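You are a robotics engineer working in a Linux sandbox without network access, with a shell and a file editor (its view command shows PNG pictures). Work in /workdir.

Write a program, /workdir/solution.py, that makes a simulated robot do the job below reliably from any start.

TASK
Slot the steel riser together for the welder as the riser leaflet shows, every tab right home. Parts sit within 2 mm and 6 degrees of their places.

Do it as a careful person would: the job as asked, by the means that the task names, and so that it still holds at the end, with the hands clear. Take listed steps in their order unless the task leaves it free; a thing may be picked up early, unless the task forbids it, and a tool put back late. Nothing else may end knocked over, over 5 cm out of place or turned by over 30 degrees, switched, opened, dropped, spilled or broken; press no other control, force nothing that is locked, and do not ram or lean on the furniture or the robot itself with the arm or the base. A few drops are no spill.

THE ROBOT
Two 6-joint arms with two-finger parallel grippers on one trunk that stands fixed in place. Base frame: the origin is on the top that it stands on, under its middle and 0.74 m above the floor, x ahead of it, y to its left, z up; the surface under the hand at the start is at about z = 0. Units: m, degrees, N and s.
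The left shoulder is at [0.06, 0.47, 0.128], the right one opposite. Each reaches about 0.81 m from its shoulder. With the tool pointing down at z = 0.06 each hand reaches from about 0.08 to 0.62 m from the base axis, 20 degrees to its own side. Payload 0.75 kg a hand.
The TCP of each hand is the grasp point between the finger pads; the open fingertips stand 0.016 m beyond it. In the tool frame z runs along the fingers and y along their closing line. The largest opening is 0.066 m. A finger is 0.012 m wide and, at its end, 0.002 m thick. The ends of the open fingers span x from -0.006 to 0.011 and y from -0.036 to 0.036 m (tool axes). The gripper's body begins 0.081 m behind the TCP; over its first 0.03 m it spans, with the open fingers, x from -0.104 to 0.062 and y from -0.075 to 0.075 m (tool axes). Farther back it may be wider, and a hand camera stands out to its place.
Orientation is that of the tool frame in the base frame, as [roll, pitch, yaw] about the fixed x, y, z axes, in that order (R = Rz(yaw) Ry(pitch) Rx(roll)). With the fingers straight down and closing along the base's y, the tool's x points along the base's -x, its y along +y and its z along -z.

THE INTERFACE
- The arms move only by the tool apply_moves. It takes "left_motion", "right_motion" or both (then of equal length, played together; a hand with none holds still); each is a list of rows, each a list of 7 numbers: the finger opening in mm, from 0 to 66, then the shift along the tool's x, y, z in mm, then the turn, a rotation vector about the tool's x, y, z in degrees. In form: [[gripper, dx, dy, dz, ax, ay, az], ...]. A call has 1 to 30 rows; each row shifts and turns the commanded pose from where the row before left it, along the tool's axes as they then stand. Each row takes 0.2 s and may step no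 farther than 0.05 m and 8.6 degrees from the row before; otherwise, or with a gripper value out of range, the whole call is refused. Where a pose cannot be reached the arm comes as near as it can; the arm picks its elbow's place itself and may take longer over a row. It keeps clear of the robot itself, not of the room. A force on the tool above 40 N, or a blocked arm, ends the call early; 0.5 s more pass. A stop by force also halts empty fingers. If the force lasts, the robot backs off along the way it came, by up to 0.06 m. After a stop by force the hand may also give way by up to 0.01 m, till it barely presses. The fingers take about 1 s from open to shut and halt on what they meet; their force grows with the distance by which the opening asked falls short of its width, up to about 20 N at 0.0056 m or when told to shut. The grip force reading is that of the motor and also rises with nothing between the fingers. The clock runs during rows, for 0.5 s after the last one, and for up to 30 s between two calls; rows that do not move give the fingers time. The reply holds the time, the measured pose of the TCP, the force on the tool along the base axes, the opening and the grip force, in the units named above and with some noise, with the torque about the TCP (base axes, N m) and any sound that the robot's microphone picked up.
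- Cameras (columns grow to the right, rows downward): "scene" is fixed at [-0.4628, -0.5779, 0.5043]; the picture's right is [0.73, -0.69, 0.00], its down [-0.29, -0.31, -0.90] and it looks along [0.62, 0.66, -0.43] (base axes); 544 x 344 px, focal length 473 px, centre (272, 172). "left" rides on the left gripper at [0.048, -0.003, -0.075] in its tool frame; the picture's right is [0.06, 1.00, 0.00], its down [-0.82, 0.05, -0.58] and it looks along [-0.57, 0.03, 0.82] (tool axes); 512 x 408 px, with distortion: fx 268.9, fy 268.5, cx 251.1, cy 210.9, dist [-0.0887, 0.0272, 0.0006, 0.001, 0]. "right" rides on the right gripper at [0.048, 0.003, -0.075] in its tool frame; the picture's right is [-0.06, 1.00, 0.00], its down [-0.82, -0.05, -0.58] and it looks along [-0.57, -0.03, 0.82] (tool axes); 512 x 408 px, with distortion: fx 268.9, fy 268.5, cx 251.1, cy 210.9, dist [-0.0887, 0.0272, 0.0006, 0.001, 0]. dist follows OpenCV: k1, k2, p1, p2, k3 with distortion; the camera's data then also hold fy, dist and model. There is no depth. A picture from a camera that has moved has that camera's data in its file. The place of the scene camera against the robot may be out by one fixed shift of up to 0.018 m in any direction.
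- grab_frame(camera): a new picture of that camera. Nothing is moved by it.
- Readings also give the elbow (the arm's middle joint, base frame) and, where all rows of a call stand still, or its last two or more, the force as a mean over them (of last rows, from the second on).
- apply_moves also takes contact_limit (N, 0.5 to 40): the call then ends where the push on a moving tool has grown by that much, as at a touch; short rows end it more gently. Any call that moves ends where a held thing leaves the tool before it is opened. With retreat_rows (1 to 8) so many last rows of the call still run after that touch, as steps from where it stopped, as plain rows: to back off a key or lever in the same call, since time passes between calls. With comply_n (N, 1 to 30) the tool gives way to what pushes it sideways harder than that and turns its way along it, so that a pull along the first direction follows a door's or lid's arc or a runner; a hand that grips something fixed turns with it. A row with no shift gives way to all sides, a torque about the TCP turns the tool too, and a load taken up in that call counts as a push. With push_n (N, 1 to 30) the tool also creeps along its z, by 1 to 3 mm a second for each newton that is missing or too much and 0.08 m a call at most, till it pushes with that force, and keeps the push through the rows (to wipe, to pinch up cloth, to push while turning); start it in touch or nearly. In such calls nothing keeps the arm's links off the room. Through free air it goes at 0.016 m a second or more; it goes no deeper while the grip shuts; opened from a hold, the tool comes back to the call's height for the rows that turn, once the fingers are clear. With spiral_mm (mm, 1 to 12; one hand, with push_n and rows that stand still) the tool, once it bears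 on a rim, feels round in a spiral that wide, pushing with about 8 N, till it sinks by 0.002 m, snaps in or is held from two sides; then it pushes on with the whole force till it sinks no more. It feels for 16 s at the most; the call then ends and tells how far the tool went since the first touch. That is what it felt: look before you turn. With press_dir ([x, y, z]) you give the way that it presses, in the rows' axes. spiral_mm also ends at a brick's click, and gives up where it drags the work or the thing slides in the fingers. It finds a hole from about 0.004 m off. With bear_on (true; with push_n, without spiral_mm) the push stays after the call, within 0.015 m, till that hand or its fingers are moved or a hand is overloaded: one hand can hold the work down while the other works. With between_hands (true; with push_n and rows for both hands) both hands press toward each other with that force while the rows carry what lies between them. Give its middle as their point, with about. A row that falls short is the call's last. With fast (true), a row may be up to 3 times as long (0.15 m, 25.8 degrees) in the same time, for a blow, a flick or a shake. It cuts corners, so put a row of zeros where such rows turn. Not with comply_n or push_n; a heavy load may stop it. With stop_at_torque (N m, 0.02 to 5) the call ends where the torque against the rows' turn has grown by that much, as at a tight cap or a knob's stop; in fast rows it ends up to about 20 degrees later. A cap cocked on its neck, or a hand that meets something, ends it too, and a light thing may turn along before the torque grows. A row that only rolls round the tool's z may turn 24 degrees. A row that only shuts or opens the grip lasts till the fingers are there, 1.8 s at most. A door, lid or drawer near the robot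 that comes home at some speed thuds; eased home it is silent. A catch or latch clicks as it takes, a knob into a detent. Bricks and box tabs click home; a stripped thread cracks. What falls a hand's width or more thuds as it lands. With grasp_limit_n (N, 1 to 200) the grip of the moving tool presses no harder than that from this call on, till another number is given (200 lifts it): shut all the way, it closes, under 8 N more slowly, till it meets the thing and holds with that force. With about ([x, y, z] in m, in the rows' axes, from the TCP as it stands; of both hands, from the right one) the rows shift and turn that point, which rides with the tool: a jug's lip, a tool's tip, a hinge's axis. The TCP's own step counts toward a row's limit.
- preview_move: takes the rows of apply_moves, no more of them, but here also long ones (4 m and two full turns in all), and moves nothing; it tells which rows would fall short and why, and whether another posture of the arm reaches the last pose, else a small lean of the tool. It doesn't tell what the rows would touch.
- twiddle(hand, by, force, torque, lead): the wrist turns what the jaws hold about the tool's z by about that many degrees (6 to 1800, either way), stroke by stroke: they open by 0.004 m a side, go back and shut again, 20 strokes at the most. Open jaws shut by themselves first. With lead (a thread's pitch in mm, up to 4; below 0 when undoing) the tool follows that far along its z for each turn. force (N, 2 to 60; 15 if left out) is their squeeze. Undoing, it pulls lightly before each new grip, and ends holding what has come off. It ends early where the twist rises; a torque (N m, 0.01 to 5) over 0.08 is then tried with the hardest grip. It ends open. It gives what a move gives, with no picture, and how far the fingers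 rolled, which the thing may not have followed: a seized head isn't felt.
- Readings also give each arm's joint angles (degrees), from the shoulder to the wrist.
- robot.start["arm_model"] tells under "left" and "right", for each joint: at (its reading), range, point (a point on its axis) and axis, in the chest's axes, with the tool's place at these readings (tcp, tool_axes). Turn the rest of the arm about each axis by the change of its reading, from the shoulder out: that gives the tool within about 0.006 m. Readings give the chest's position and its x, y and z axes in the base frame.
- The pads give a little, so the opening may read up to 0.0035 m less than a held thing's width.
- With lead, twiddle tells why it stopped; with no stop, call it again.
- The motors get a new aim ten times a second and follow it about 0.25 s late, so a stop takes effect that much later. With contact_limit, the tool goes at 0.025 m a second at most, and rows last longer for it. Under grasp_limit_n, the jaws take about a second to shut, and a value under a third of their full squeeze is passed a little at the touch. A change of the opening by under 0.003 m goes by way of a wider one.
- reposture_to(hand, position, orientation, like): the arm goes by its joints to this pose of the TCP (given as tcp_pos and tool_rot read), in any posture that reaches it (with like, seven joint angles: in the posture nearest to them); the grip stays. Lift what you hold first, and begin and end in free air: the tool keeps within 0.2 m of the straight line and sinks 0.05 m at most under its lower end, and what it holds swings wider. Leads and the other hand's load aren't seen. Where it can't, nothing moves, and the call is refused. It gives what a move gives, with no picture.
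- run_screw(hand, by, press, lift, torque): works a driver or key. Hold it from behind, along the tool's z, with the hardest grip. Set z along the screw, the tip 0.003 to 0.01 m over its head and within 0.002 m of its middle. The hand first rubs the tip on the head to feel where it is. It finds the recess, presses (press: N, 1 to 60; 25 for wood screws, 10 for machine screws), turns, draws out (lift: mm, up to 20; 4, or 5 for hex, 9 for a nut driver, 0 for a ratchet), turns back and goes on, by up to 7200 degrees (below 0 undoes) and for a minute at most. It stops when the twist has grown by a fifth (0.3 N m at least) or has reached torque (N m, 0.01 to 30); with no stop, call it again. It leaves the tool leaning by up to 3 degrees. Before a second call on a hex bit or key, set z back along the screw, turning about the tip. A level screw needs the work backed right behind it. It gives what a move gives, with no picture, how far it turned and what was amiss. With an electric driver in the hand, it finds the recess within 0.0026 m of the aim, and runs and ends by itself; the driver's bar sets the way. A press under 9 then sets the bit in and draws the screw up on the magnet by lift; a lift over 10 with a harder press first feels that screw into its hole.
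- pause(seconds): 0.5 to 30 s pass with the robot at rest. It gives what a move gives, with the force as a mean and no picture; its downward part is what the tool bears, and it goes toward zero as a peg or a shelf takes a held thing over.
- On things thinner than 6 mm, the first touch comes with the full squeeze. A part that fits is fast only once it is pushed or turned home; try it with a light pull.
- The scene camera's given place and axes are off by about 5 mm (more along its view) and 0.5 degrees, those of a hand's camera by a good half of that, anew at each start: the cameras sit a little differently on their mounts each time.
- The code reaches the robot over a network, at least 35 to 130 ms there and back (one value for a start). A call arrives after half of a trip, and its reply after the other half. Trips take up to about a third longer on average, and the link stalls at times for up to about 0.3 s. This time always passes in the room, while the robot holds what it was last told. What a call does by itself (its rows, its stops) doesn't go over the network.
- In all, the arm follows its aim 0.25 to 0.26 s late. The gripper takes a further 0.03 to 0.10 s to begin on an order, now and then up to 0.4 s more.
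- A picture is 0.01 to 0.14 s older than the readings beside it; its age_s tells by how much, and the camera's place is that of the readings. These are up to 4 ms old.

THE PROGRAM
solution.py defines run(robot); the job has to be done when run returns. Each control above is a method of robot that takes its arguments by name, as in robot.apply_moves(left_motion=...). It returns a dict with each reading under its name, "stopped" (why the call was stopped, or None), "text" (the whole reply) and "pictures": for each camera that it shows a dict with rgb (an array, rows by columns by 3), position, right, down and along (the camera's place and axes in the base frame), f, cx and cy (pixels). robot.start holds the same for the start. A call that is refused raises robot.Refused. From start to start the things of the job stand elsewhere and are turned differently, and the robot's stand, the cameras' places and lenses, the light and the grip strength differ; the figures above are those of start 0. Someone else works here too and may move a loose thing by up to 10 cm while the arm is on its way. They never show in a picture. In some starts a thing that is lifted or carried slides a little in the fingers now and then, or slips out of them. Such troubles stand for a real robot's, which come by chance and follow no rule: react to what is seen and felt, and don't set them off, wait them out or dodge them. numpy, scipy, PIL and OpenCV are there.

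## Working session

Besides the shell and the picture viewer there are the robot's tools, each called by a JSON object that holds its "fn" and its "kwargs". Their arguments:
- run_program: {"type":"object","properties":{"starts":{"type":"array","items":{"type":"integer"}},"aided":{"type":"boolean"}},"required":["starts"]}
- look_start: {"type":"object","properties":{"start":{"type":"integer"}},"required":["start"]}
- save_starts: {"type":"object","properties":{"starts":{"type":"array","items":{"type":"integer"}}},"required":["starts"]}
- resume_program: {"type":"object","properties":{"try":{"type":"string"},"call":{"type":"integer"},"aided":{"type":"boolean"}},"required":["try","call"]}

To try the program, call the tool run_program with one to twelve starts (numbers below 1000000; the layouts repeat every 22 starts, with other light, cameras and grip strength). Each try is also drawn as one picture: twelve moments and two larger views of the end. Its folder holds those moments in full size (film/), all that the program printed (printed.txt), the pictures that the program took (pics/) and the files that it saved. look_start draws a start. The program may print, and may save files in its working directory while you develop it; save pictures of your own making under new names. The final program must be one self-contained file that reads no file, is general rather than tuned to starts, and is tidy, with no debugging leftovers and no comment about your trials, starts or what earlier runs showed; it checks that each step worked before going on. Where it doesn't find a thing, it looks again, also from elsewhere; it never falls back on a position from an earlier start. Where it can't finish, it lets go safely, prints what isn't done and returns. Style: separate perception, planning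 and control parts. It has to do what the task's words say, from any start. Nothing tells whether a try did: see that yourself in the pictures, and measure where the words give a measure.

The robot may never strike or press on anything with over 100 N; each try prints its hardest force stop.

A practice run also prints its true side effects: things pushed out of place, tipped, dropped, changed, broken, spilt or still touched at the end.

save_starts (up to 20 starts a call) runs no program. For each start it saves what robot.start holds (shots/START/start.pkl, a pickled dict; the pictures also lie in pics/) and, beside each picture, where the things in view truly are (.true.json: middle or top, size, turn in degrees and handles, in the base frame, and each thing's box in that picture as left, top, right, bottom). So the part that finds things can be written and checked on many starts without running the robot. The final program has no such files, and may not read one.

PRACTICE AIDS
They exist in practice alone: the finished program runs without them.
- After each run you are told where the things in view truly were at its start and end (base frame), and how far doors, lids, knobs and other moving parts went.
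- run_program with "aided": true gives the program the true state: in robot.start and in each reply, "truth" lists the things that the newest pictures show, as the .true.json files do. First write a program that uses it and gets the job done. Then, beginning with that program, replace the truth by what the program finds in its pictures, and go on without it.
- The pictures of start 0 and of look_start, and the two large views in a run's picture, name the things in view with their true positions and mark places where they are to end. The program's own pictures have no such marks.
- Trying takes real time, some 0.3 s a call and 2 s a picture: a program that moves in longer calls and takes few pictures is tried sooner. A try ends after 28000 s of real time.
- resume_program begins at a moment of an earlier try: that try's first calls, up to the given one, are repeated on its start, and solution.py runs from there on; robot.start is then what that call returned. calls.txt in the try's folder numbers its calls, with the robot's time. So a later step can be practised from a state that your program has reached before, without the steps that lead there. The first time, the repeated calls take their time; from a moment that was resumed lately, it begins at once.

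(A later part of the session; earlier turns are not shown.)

View /workdir/v/a.png

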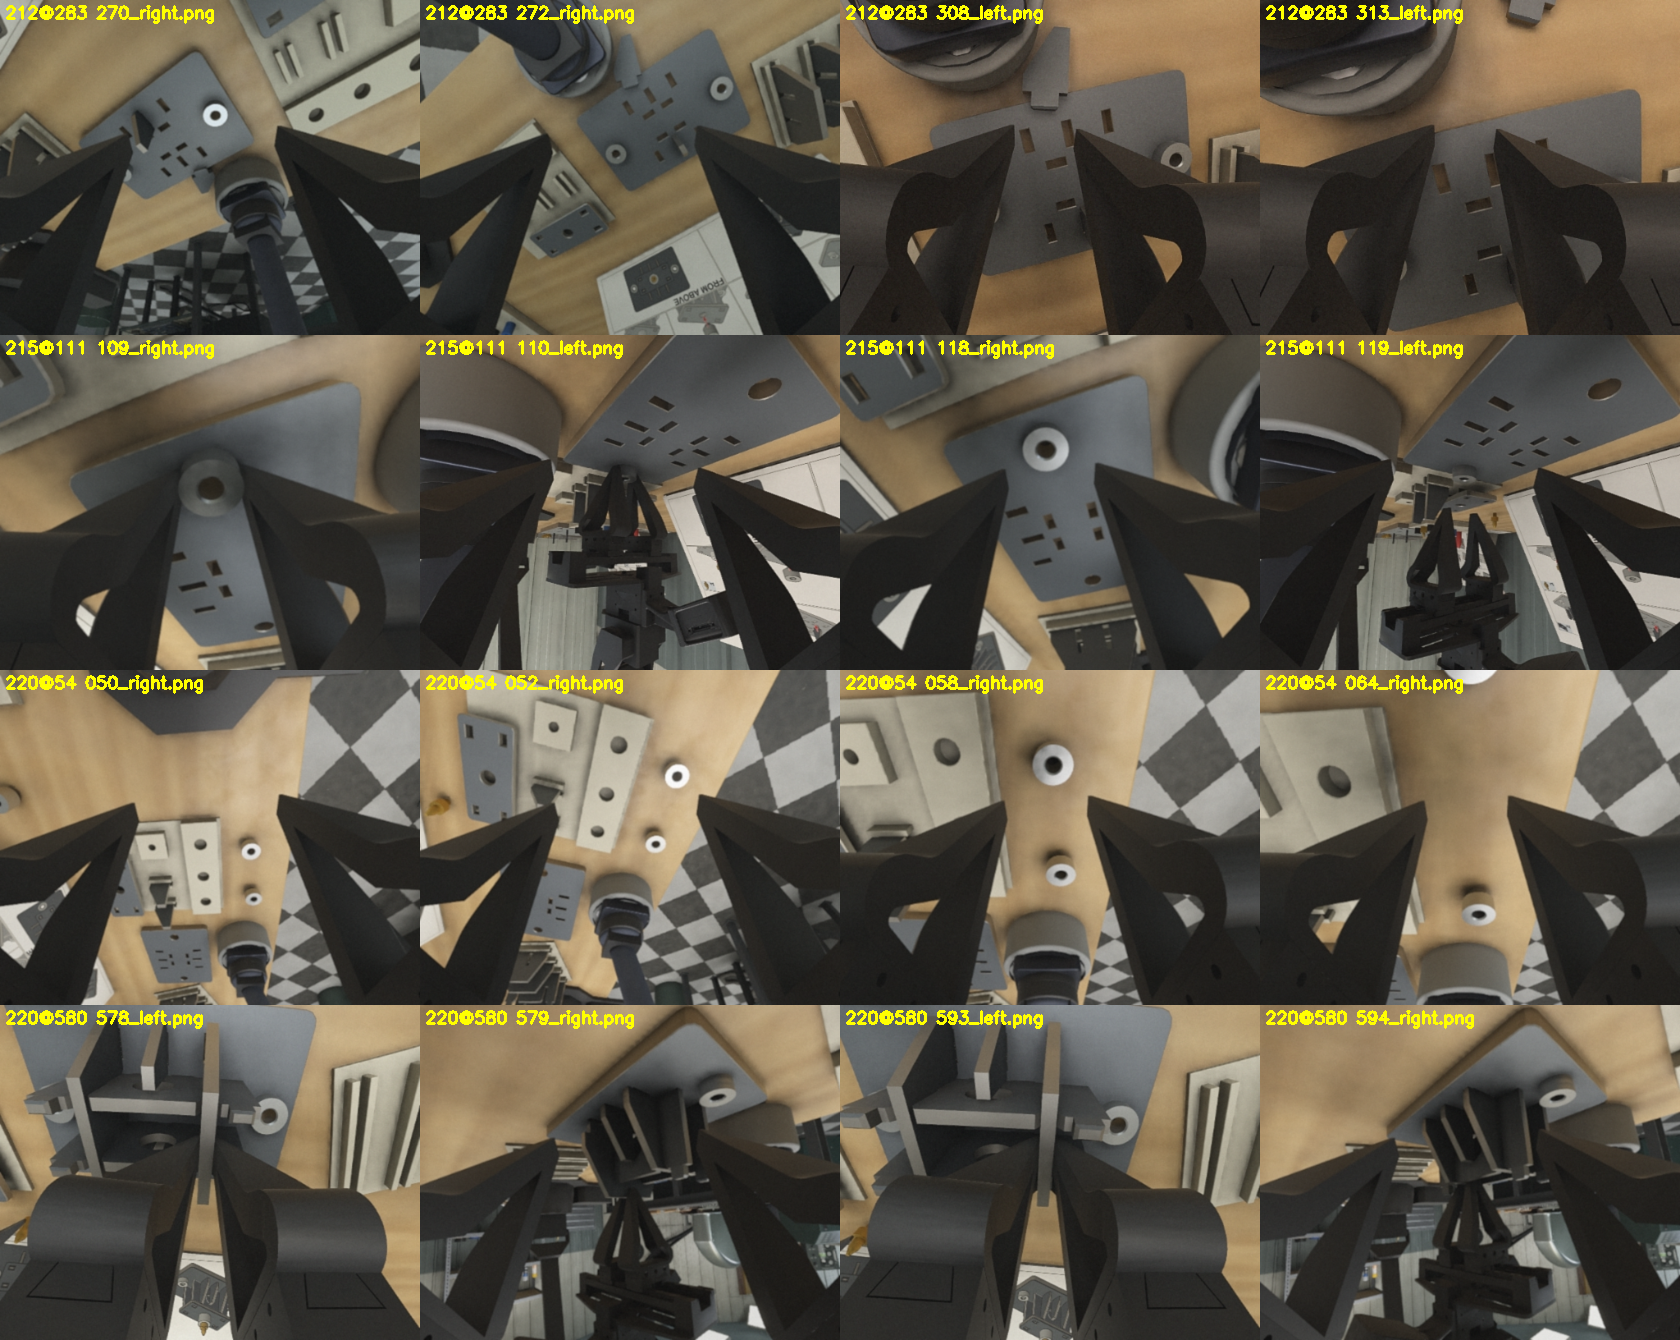

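View /workdir/v/b.png

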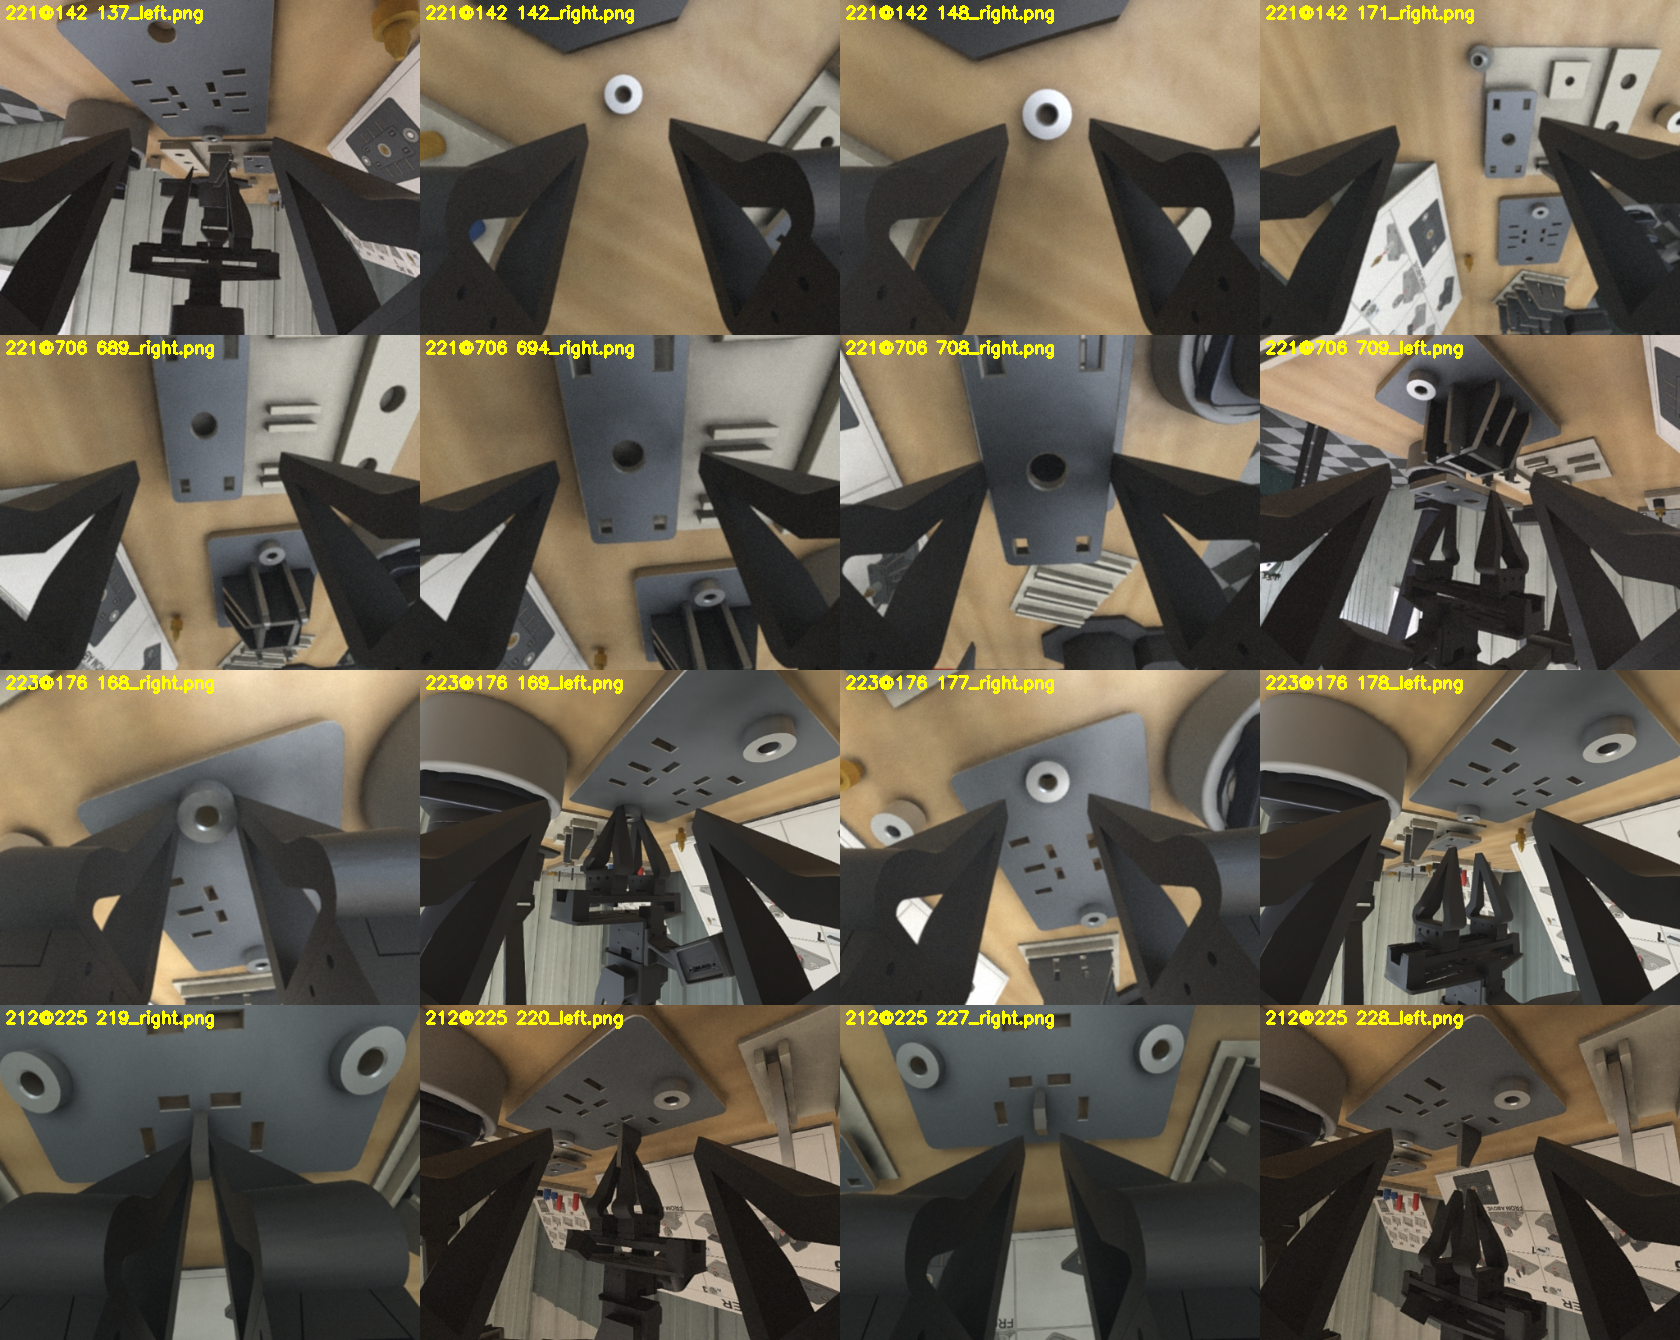

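```bash
cd /workdir && cat runs/057_start215/pics/110_left.json; echo; for s in 212 215; do python3 - <<E
import glob,os
calls=[l.split() for l in open('runs/057_start$s/calls.txt')]
g=[int(c[0]) for c in calls if c[3]=='grab_frame']
n=sorted(set(int(os.path.basename(f).split('_')[0]) for f in glob.glob('runs/057_start$s/pics/*.png')))
print(len(g),len(n)); print(g[:30]); print(n[:32]); print(g[-5:],n[-5:]); print(set(c[3] for c in calls))
E
done
```

```text
{"position": [0.0087, 0.1672, 0.1081], "right": [0.8176, 0.571, -0.0742], "down": [0.1754, -0.1243, 0.9766], "along": [0.5484, -0.8115, -0.2018], "f": 268.9, "cx": 251.1, "cy": 210.9, "fy": 268.5, "dist": [-0.0887, 0.0272, 0.0006, 0.001, 0], "model": "radial", "age_s": 0.035}
194 195
[4, 6, 8, 10, 12, 14, 16, 18, 20, 22, 25, 27, 29, 31, 33, 35, 37, 39, 41, 43, 48, 53, 65, 66, 69, 70, 75, 76, 88, 89]
[0, 5, 8, 10, 12, 15, 17, 20, 22, 24, 27, 30, 33, 35, 37, 40, 42, 45, 47, 49, 52, 59, 64, 78, 79, 83, 84, 89, 90, 104, 105, 112]
[874, 878, 879, 882, 883] [923, 927, 928, 931, 932]
{'pause', 'grab_frame', 'apply_moves', 'preview_move'}
180 181
[4, 6, 8, 10, 12, 14, 16, 18, 20, 22, 25, 27, 29, 31, 33, 35, 37, 39, 41, 43, 50, 56, 68, 69, 72, 73, 78, 79, 92, 93]
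[0, 5, 8, 10, 13, 15, 18, 20, 22, 25, 27, 31, 33, 35, 38, 40, 43, 45, 48, 50, 52, 62, 68, 83, 84, 87, 88, 93, 94, 109, 110, 118]
[774, 778, 779, 782, 783] [823, 828, 829, 832, 833]
{'preview_move', 'grab_frame', 'apply_moves', 'pause'}
```

```bash
cd /workdir && cat > around.py <<'E'
import sys,glob,os,cv2,numpy as np
rows=[]
for s,c in [a.split(':') for a in sys.argv[2:]]:
    c=int(c)
    calls=[l.split() for l in open(f'runs/057_start{s}/calls.txt')]
    g=[(int(x[0]),x[1]) for x in calls if x[3]=='grab_frame']
    fs=[f for f in sorted(glob.glob(f'runs/057_start{s}/pics/*.png'),key=lambda f:int(os.path.basename(f).split('_')[0])) if not os.path.basename(f).startswith('000')]
    assert len(fs)==len(g)
    before=[(f,k) for f,k in zip(fs,g) if k[0]<=c][-2:]
    after=[(f,k) for f,k in zip(fs,g) if k[0]>c][:2]
    ims=[]
    for f,k in before+after:
        im=cv2.resize(cv2.imread(f),(420,335)); cv2.putText(im,f'{s}@{c} call {k[0]} {k[1]}s '+os.path.basename(f)[-9:-4],(5,18),0,0.55,(0,255,255),2); ims.append(im)
    rows.append(np.hstack(ims))
cv2.imwrite(sys.argv[1],np.vstack(rows))
E
python3 around.py v/a.png 212:225 212:283 215:111 220:54; python3 around.py v/b.png 220:580 221:142 221:706 223:176
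```

```text
(no output)
```

View /workdir/v/a.png

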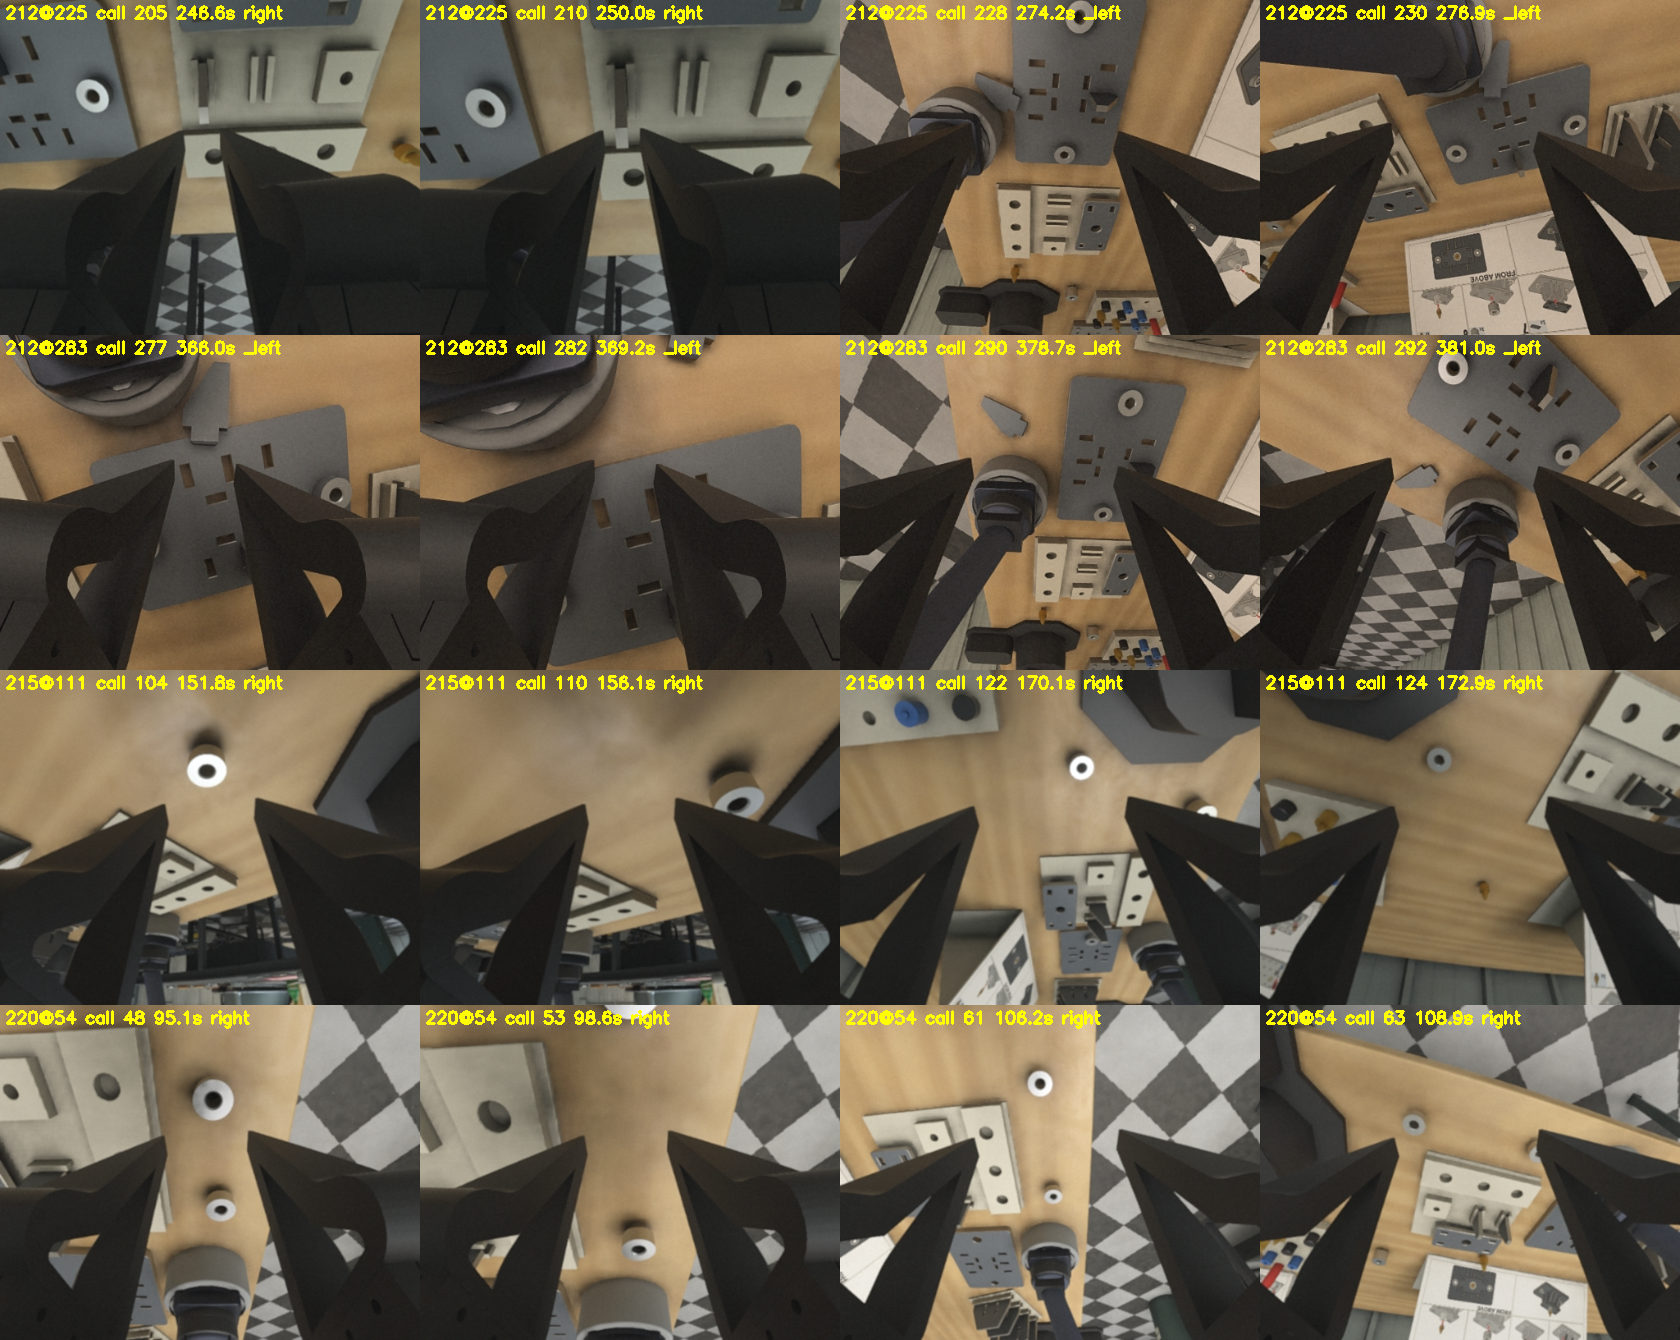

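View /workdir/v/b.png

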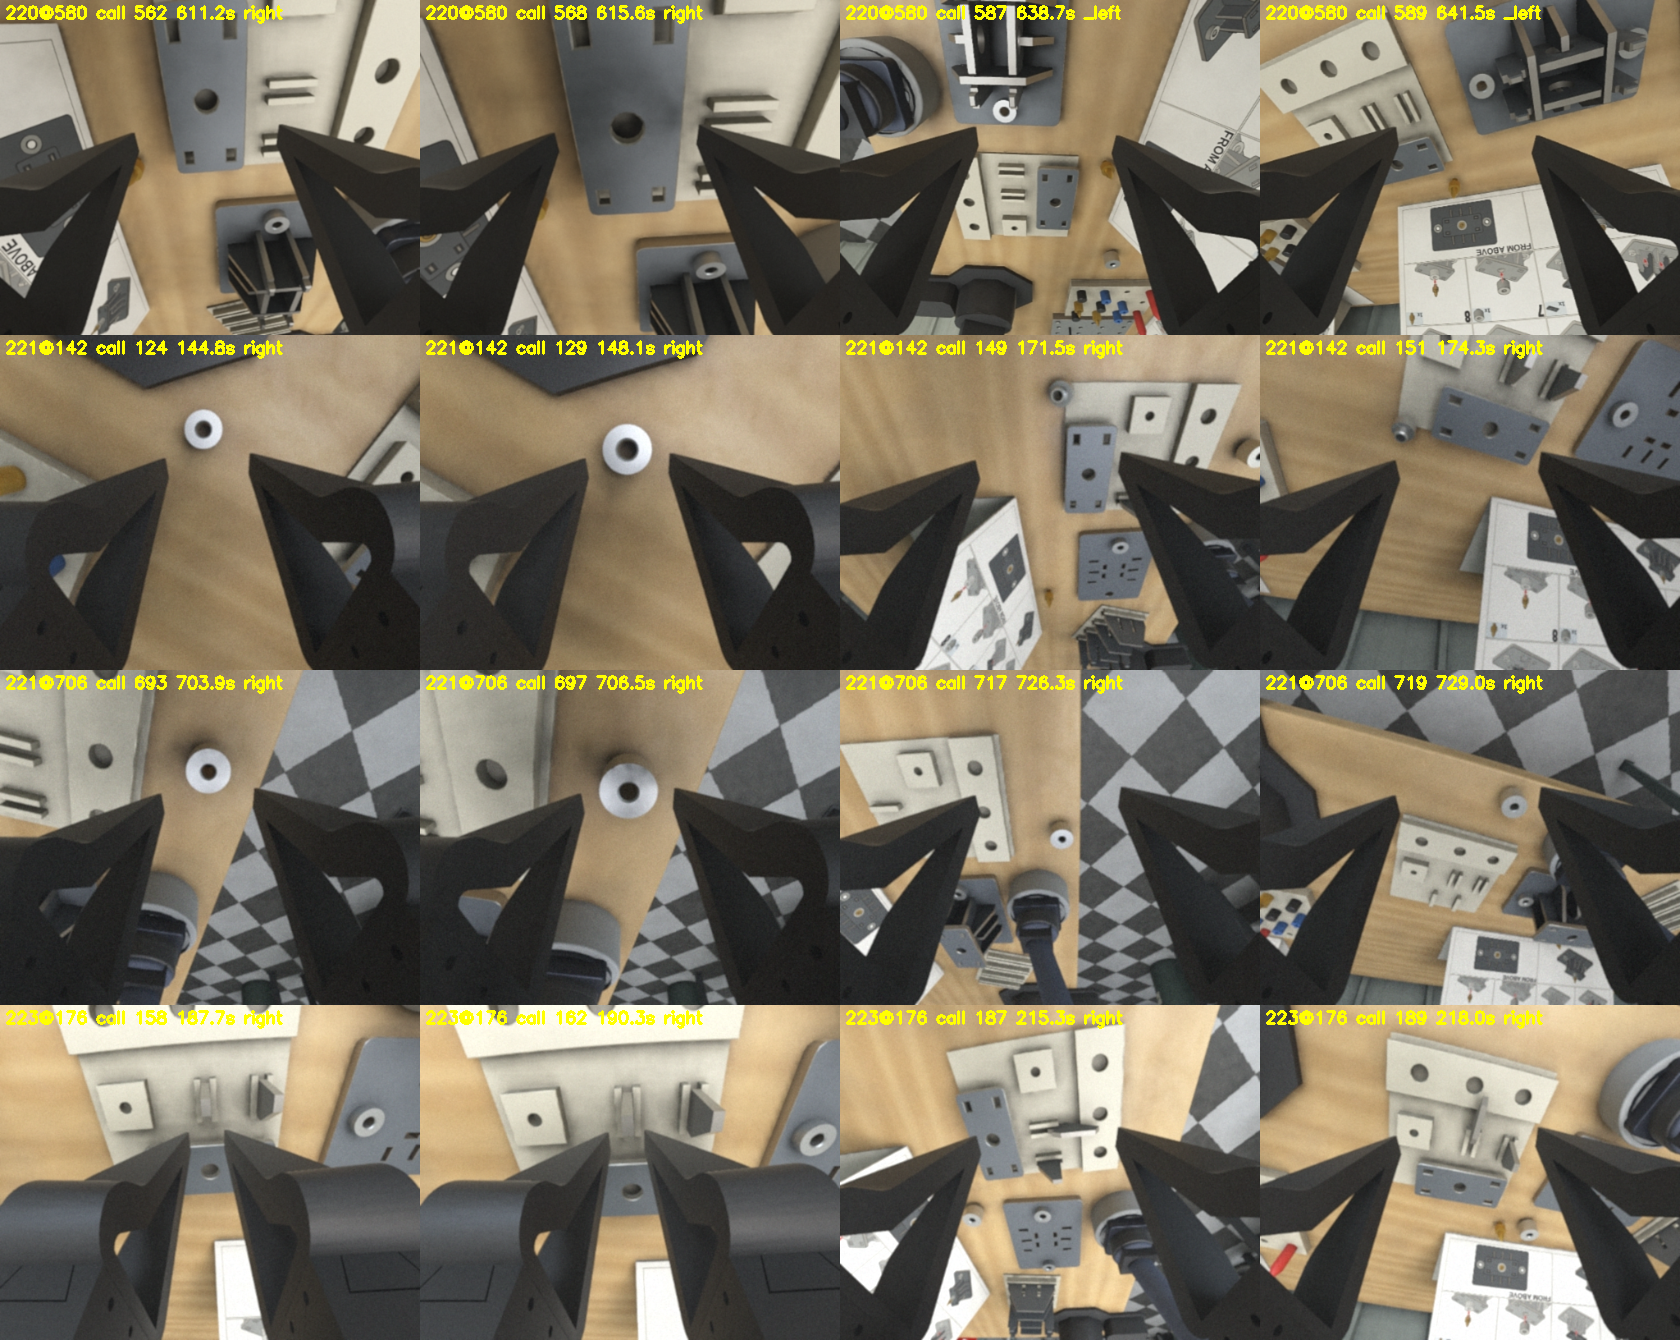

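```bash
cd /workdir && cmp solution.py runs/057_start223/solution.py && echo identical && sed -n 1,30p solution.py && grep -n "^# " solution.py | head -30
```

```text
identical
import contextlib
import copy
import dataclasses
import functools
import itertools
import re

import cv2
import numpy as np
from scipy.optimize import linear_sum_assignment
from scipy.spatial import ConvexHull, KDTree
from scipy.spatial.transform import Rotation

# ======================================================================================
# Geometry. Lengths are in mm, poses are 4 x 4 matrices, twists are (mm, radians).
# ======================================================================================

DEG = np.pi / 180
UP = np.array([0.0, 0.0, 1.0])


def pose(position=(0, 0, 0), rotation=None):
    T = np.eye(4)
    T[:3, 3] = position
    if rotation is not None:
        T[:3, :3] = rotation
    return T


def shift(x=0.0, y=0.0, z=0.0):
14:# ======================================================================================
15:# Geometry. Lengths are in mm, poses are 4 x 4 matrices, twists are (mm, radians).
16:# ======================================================================================
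117:# ======================================================================================
118:# Solids: they give their edges as seen from an eye, and tell which sight lines they block.
119:# ======================================================================================
340:# ======================================================================================
341:# The kit, as drawn on the leaflet and measured on the parts. A part's origin is the middle
342:# of the face or shoulder that it sits on; flat parts stand in their own x-z plane.
343:# ======================================================================================
461:# ======================================================================================
462:# The hand, in the tool frame.
463:# ======================================================================================
496:# ======================================================================================
497:# Perception: laying the edges of known shapes on the edges in pictures.
498:# ======================================================================================
800:# ======================================================================================
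801:# Perception of the arms themselves: where a hand truly is when its motors give a reading.
802:# ======================================================================================
935:# ======================================================================================
936:# Perception of the bench: what stands where.
937:# ======================================================================================
1396:# ======================================================================================
1397:# Planning: hand poses and ways between them that keep clear of everything.
1398:# ======================================================================================
1756:# ======================================================================================
1757:# Control: the two arms.
1758:# ======================================================================================
2057:# ======================================================================================
2058:# Control: the job.
```

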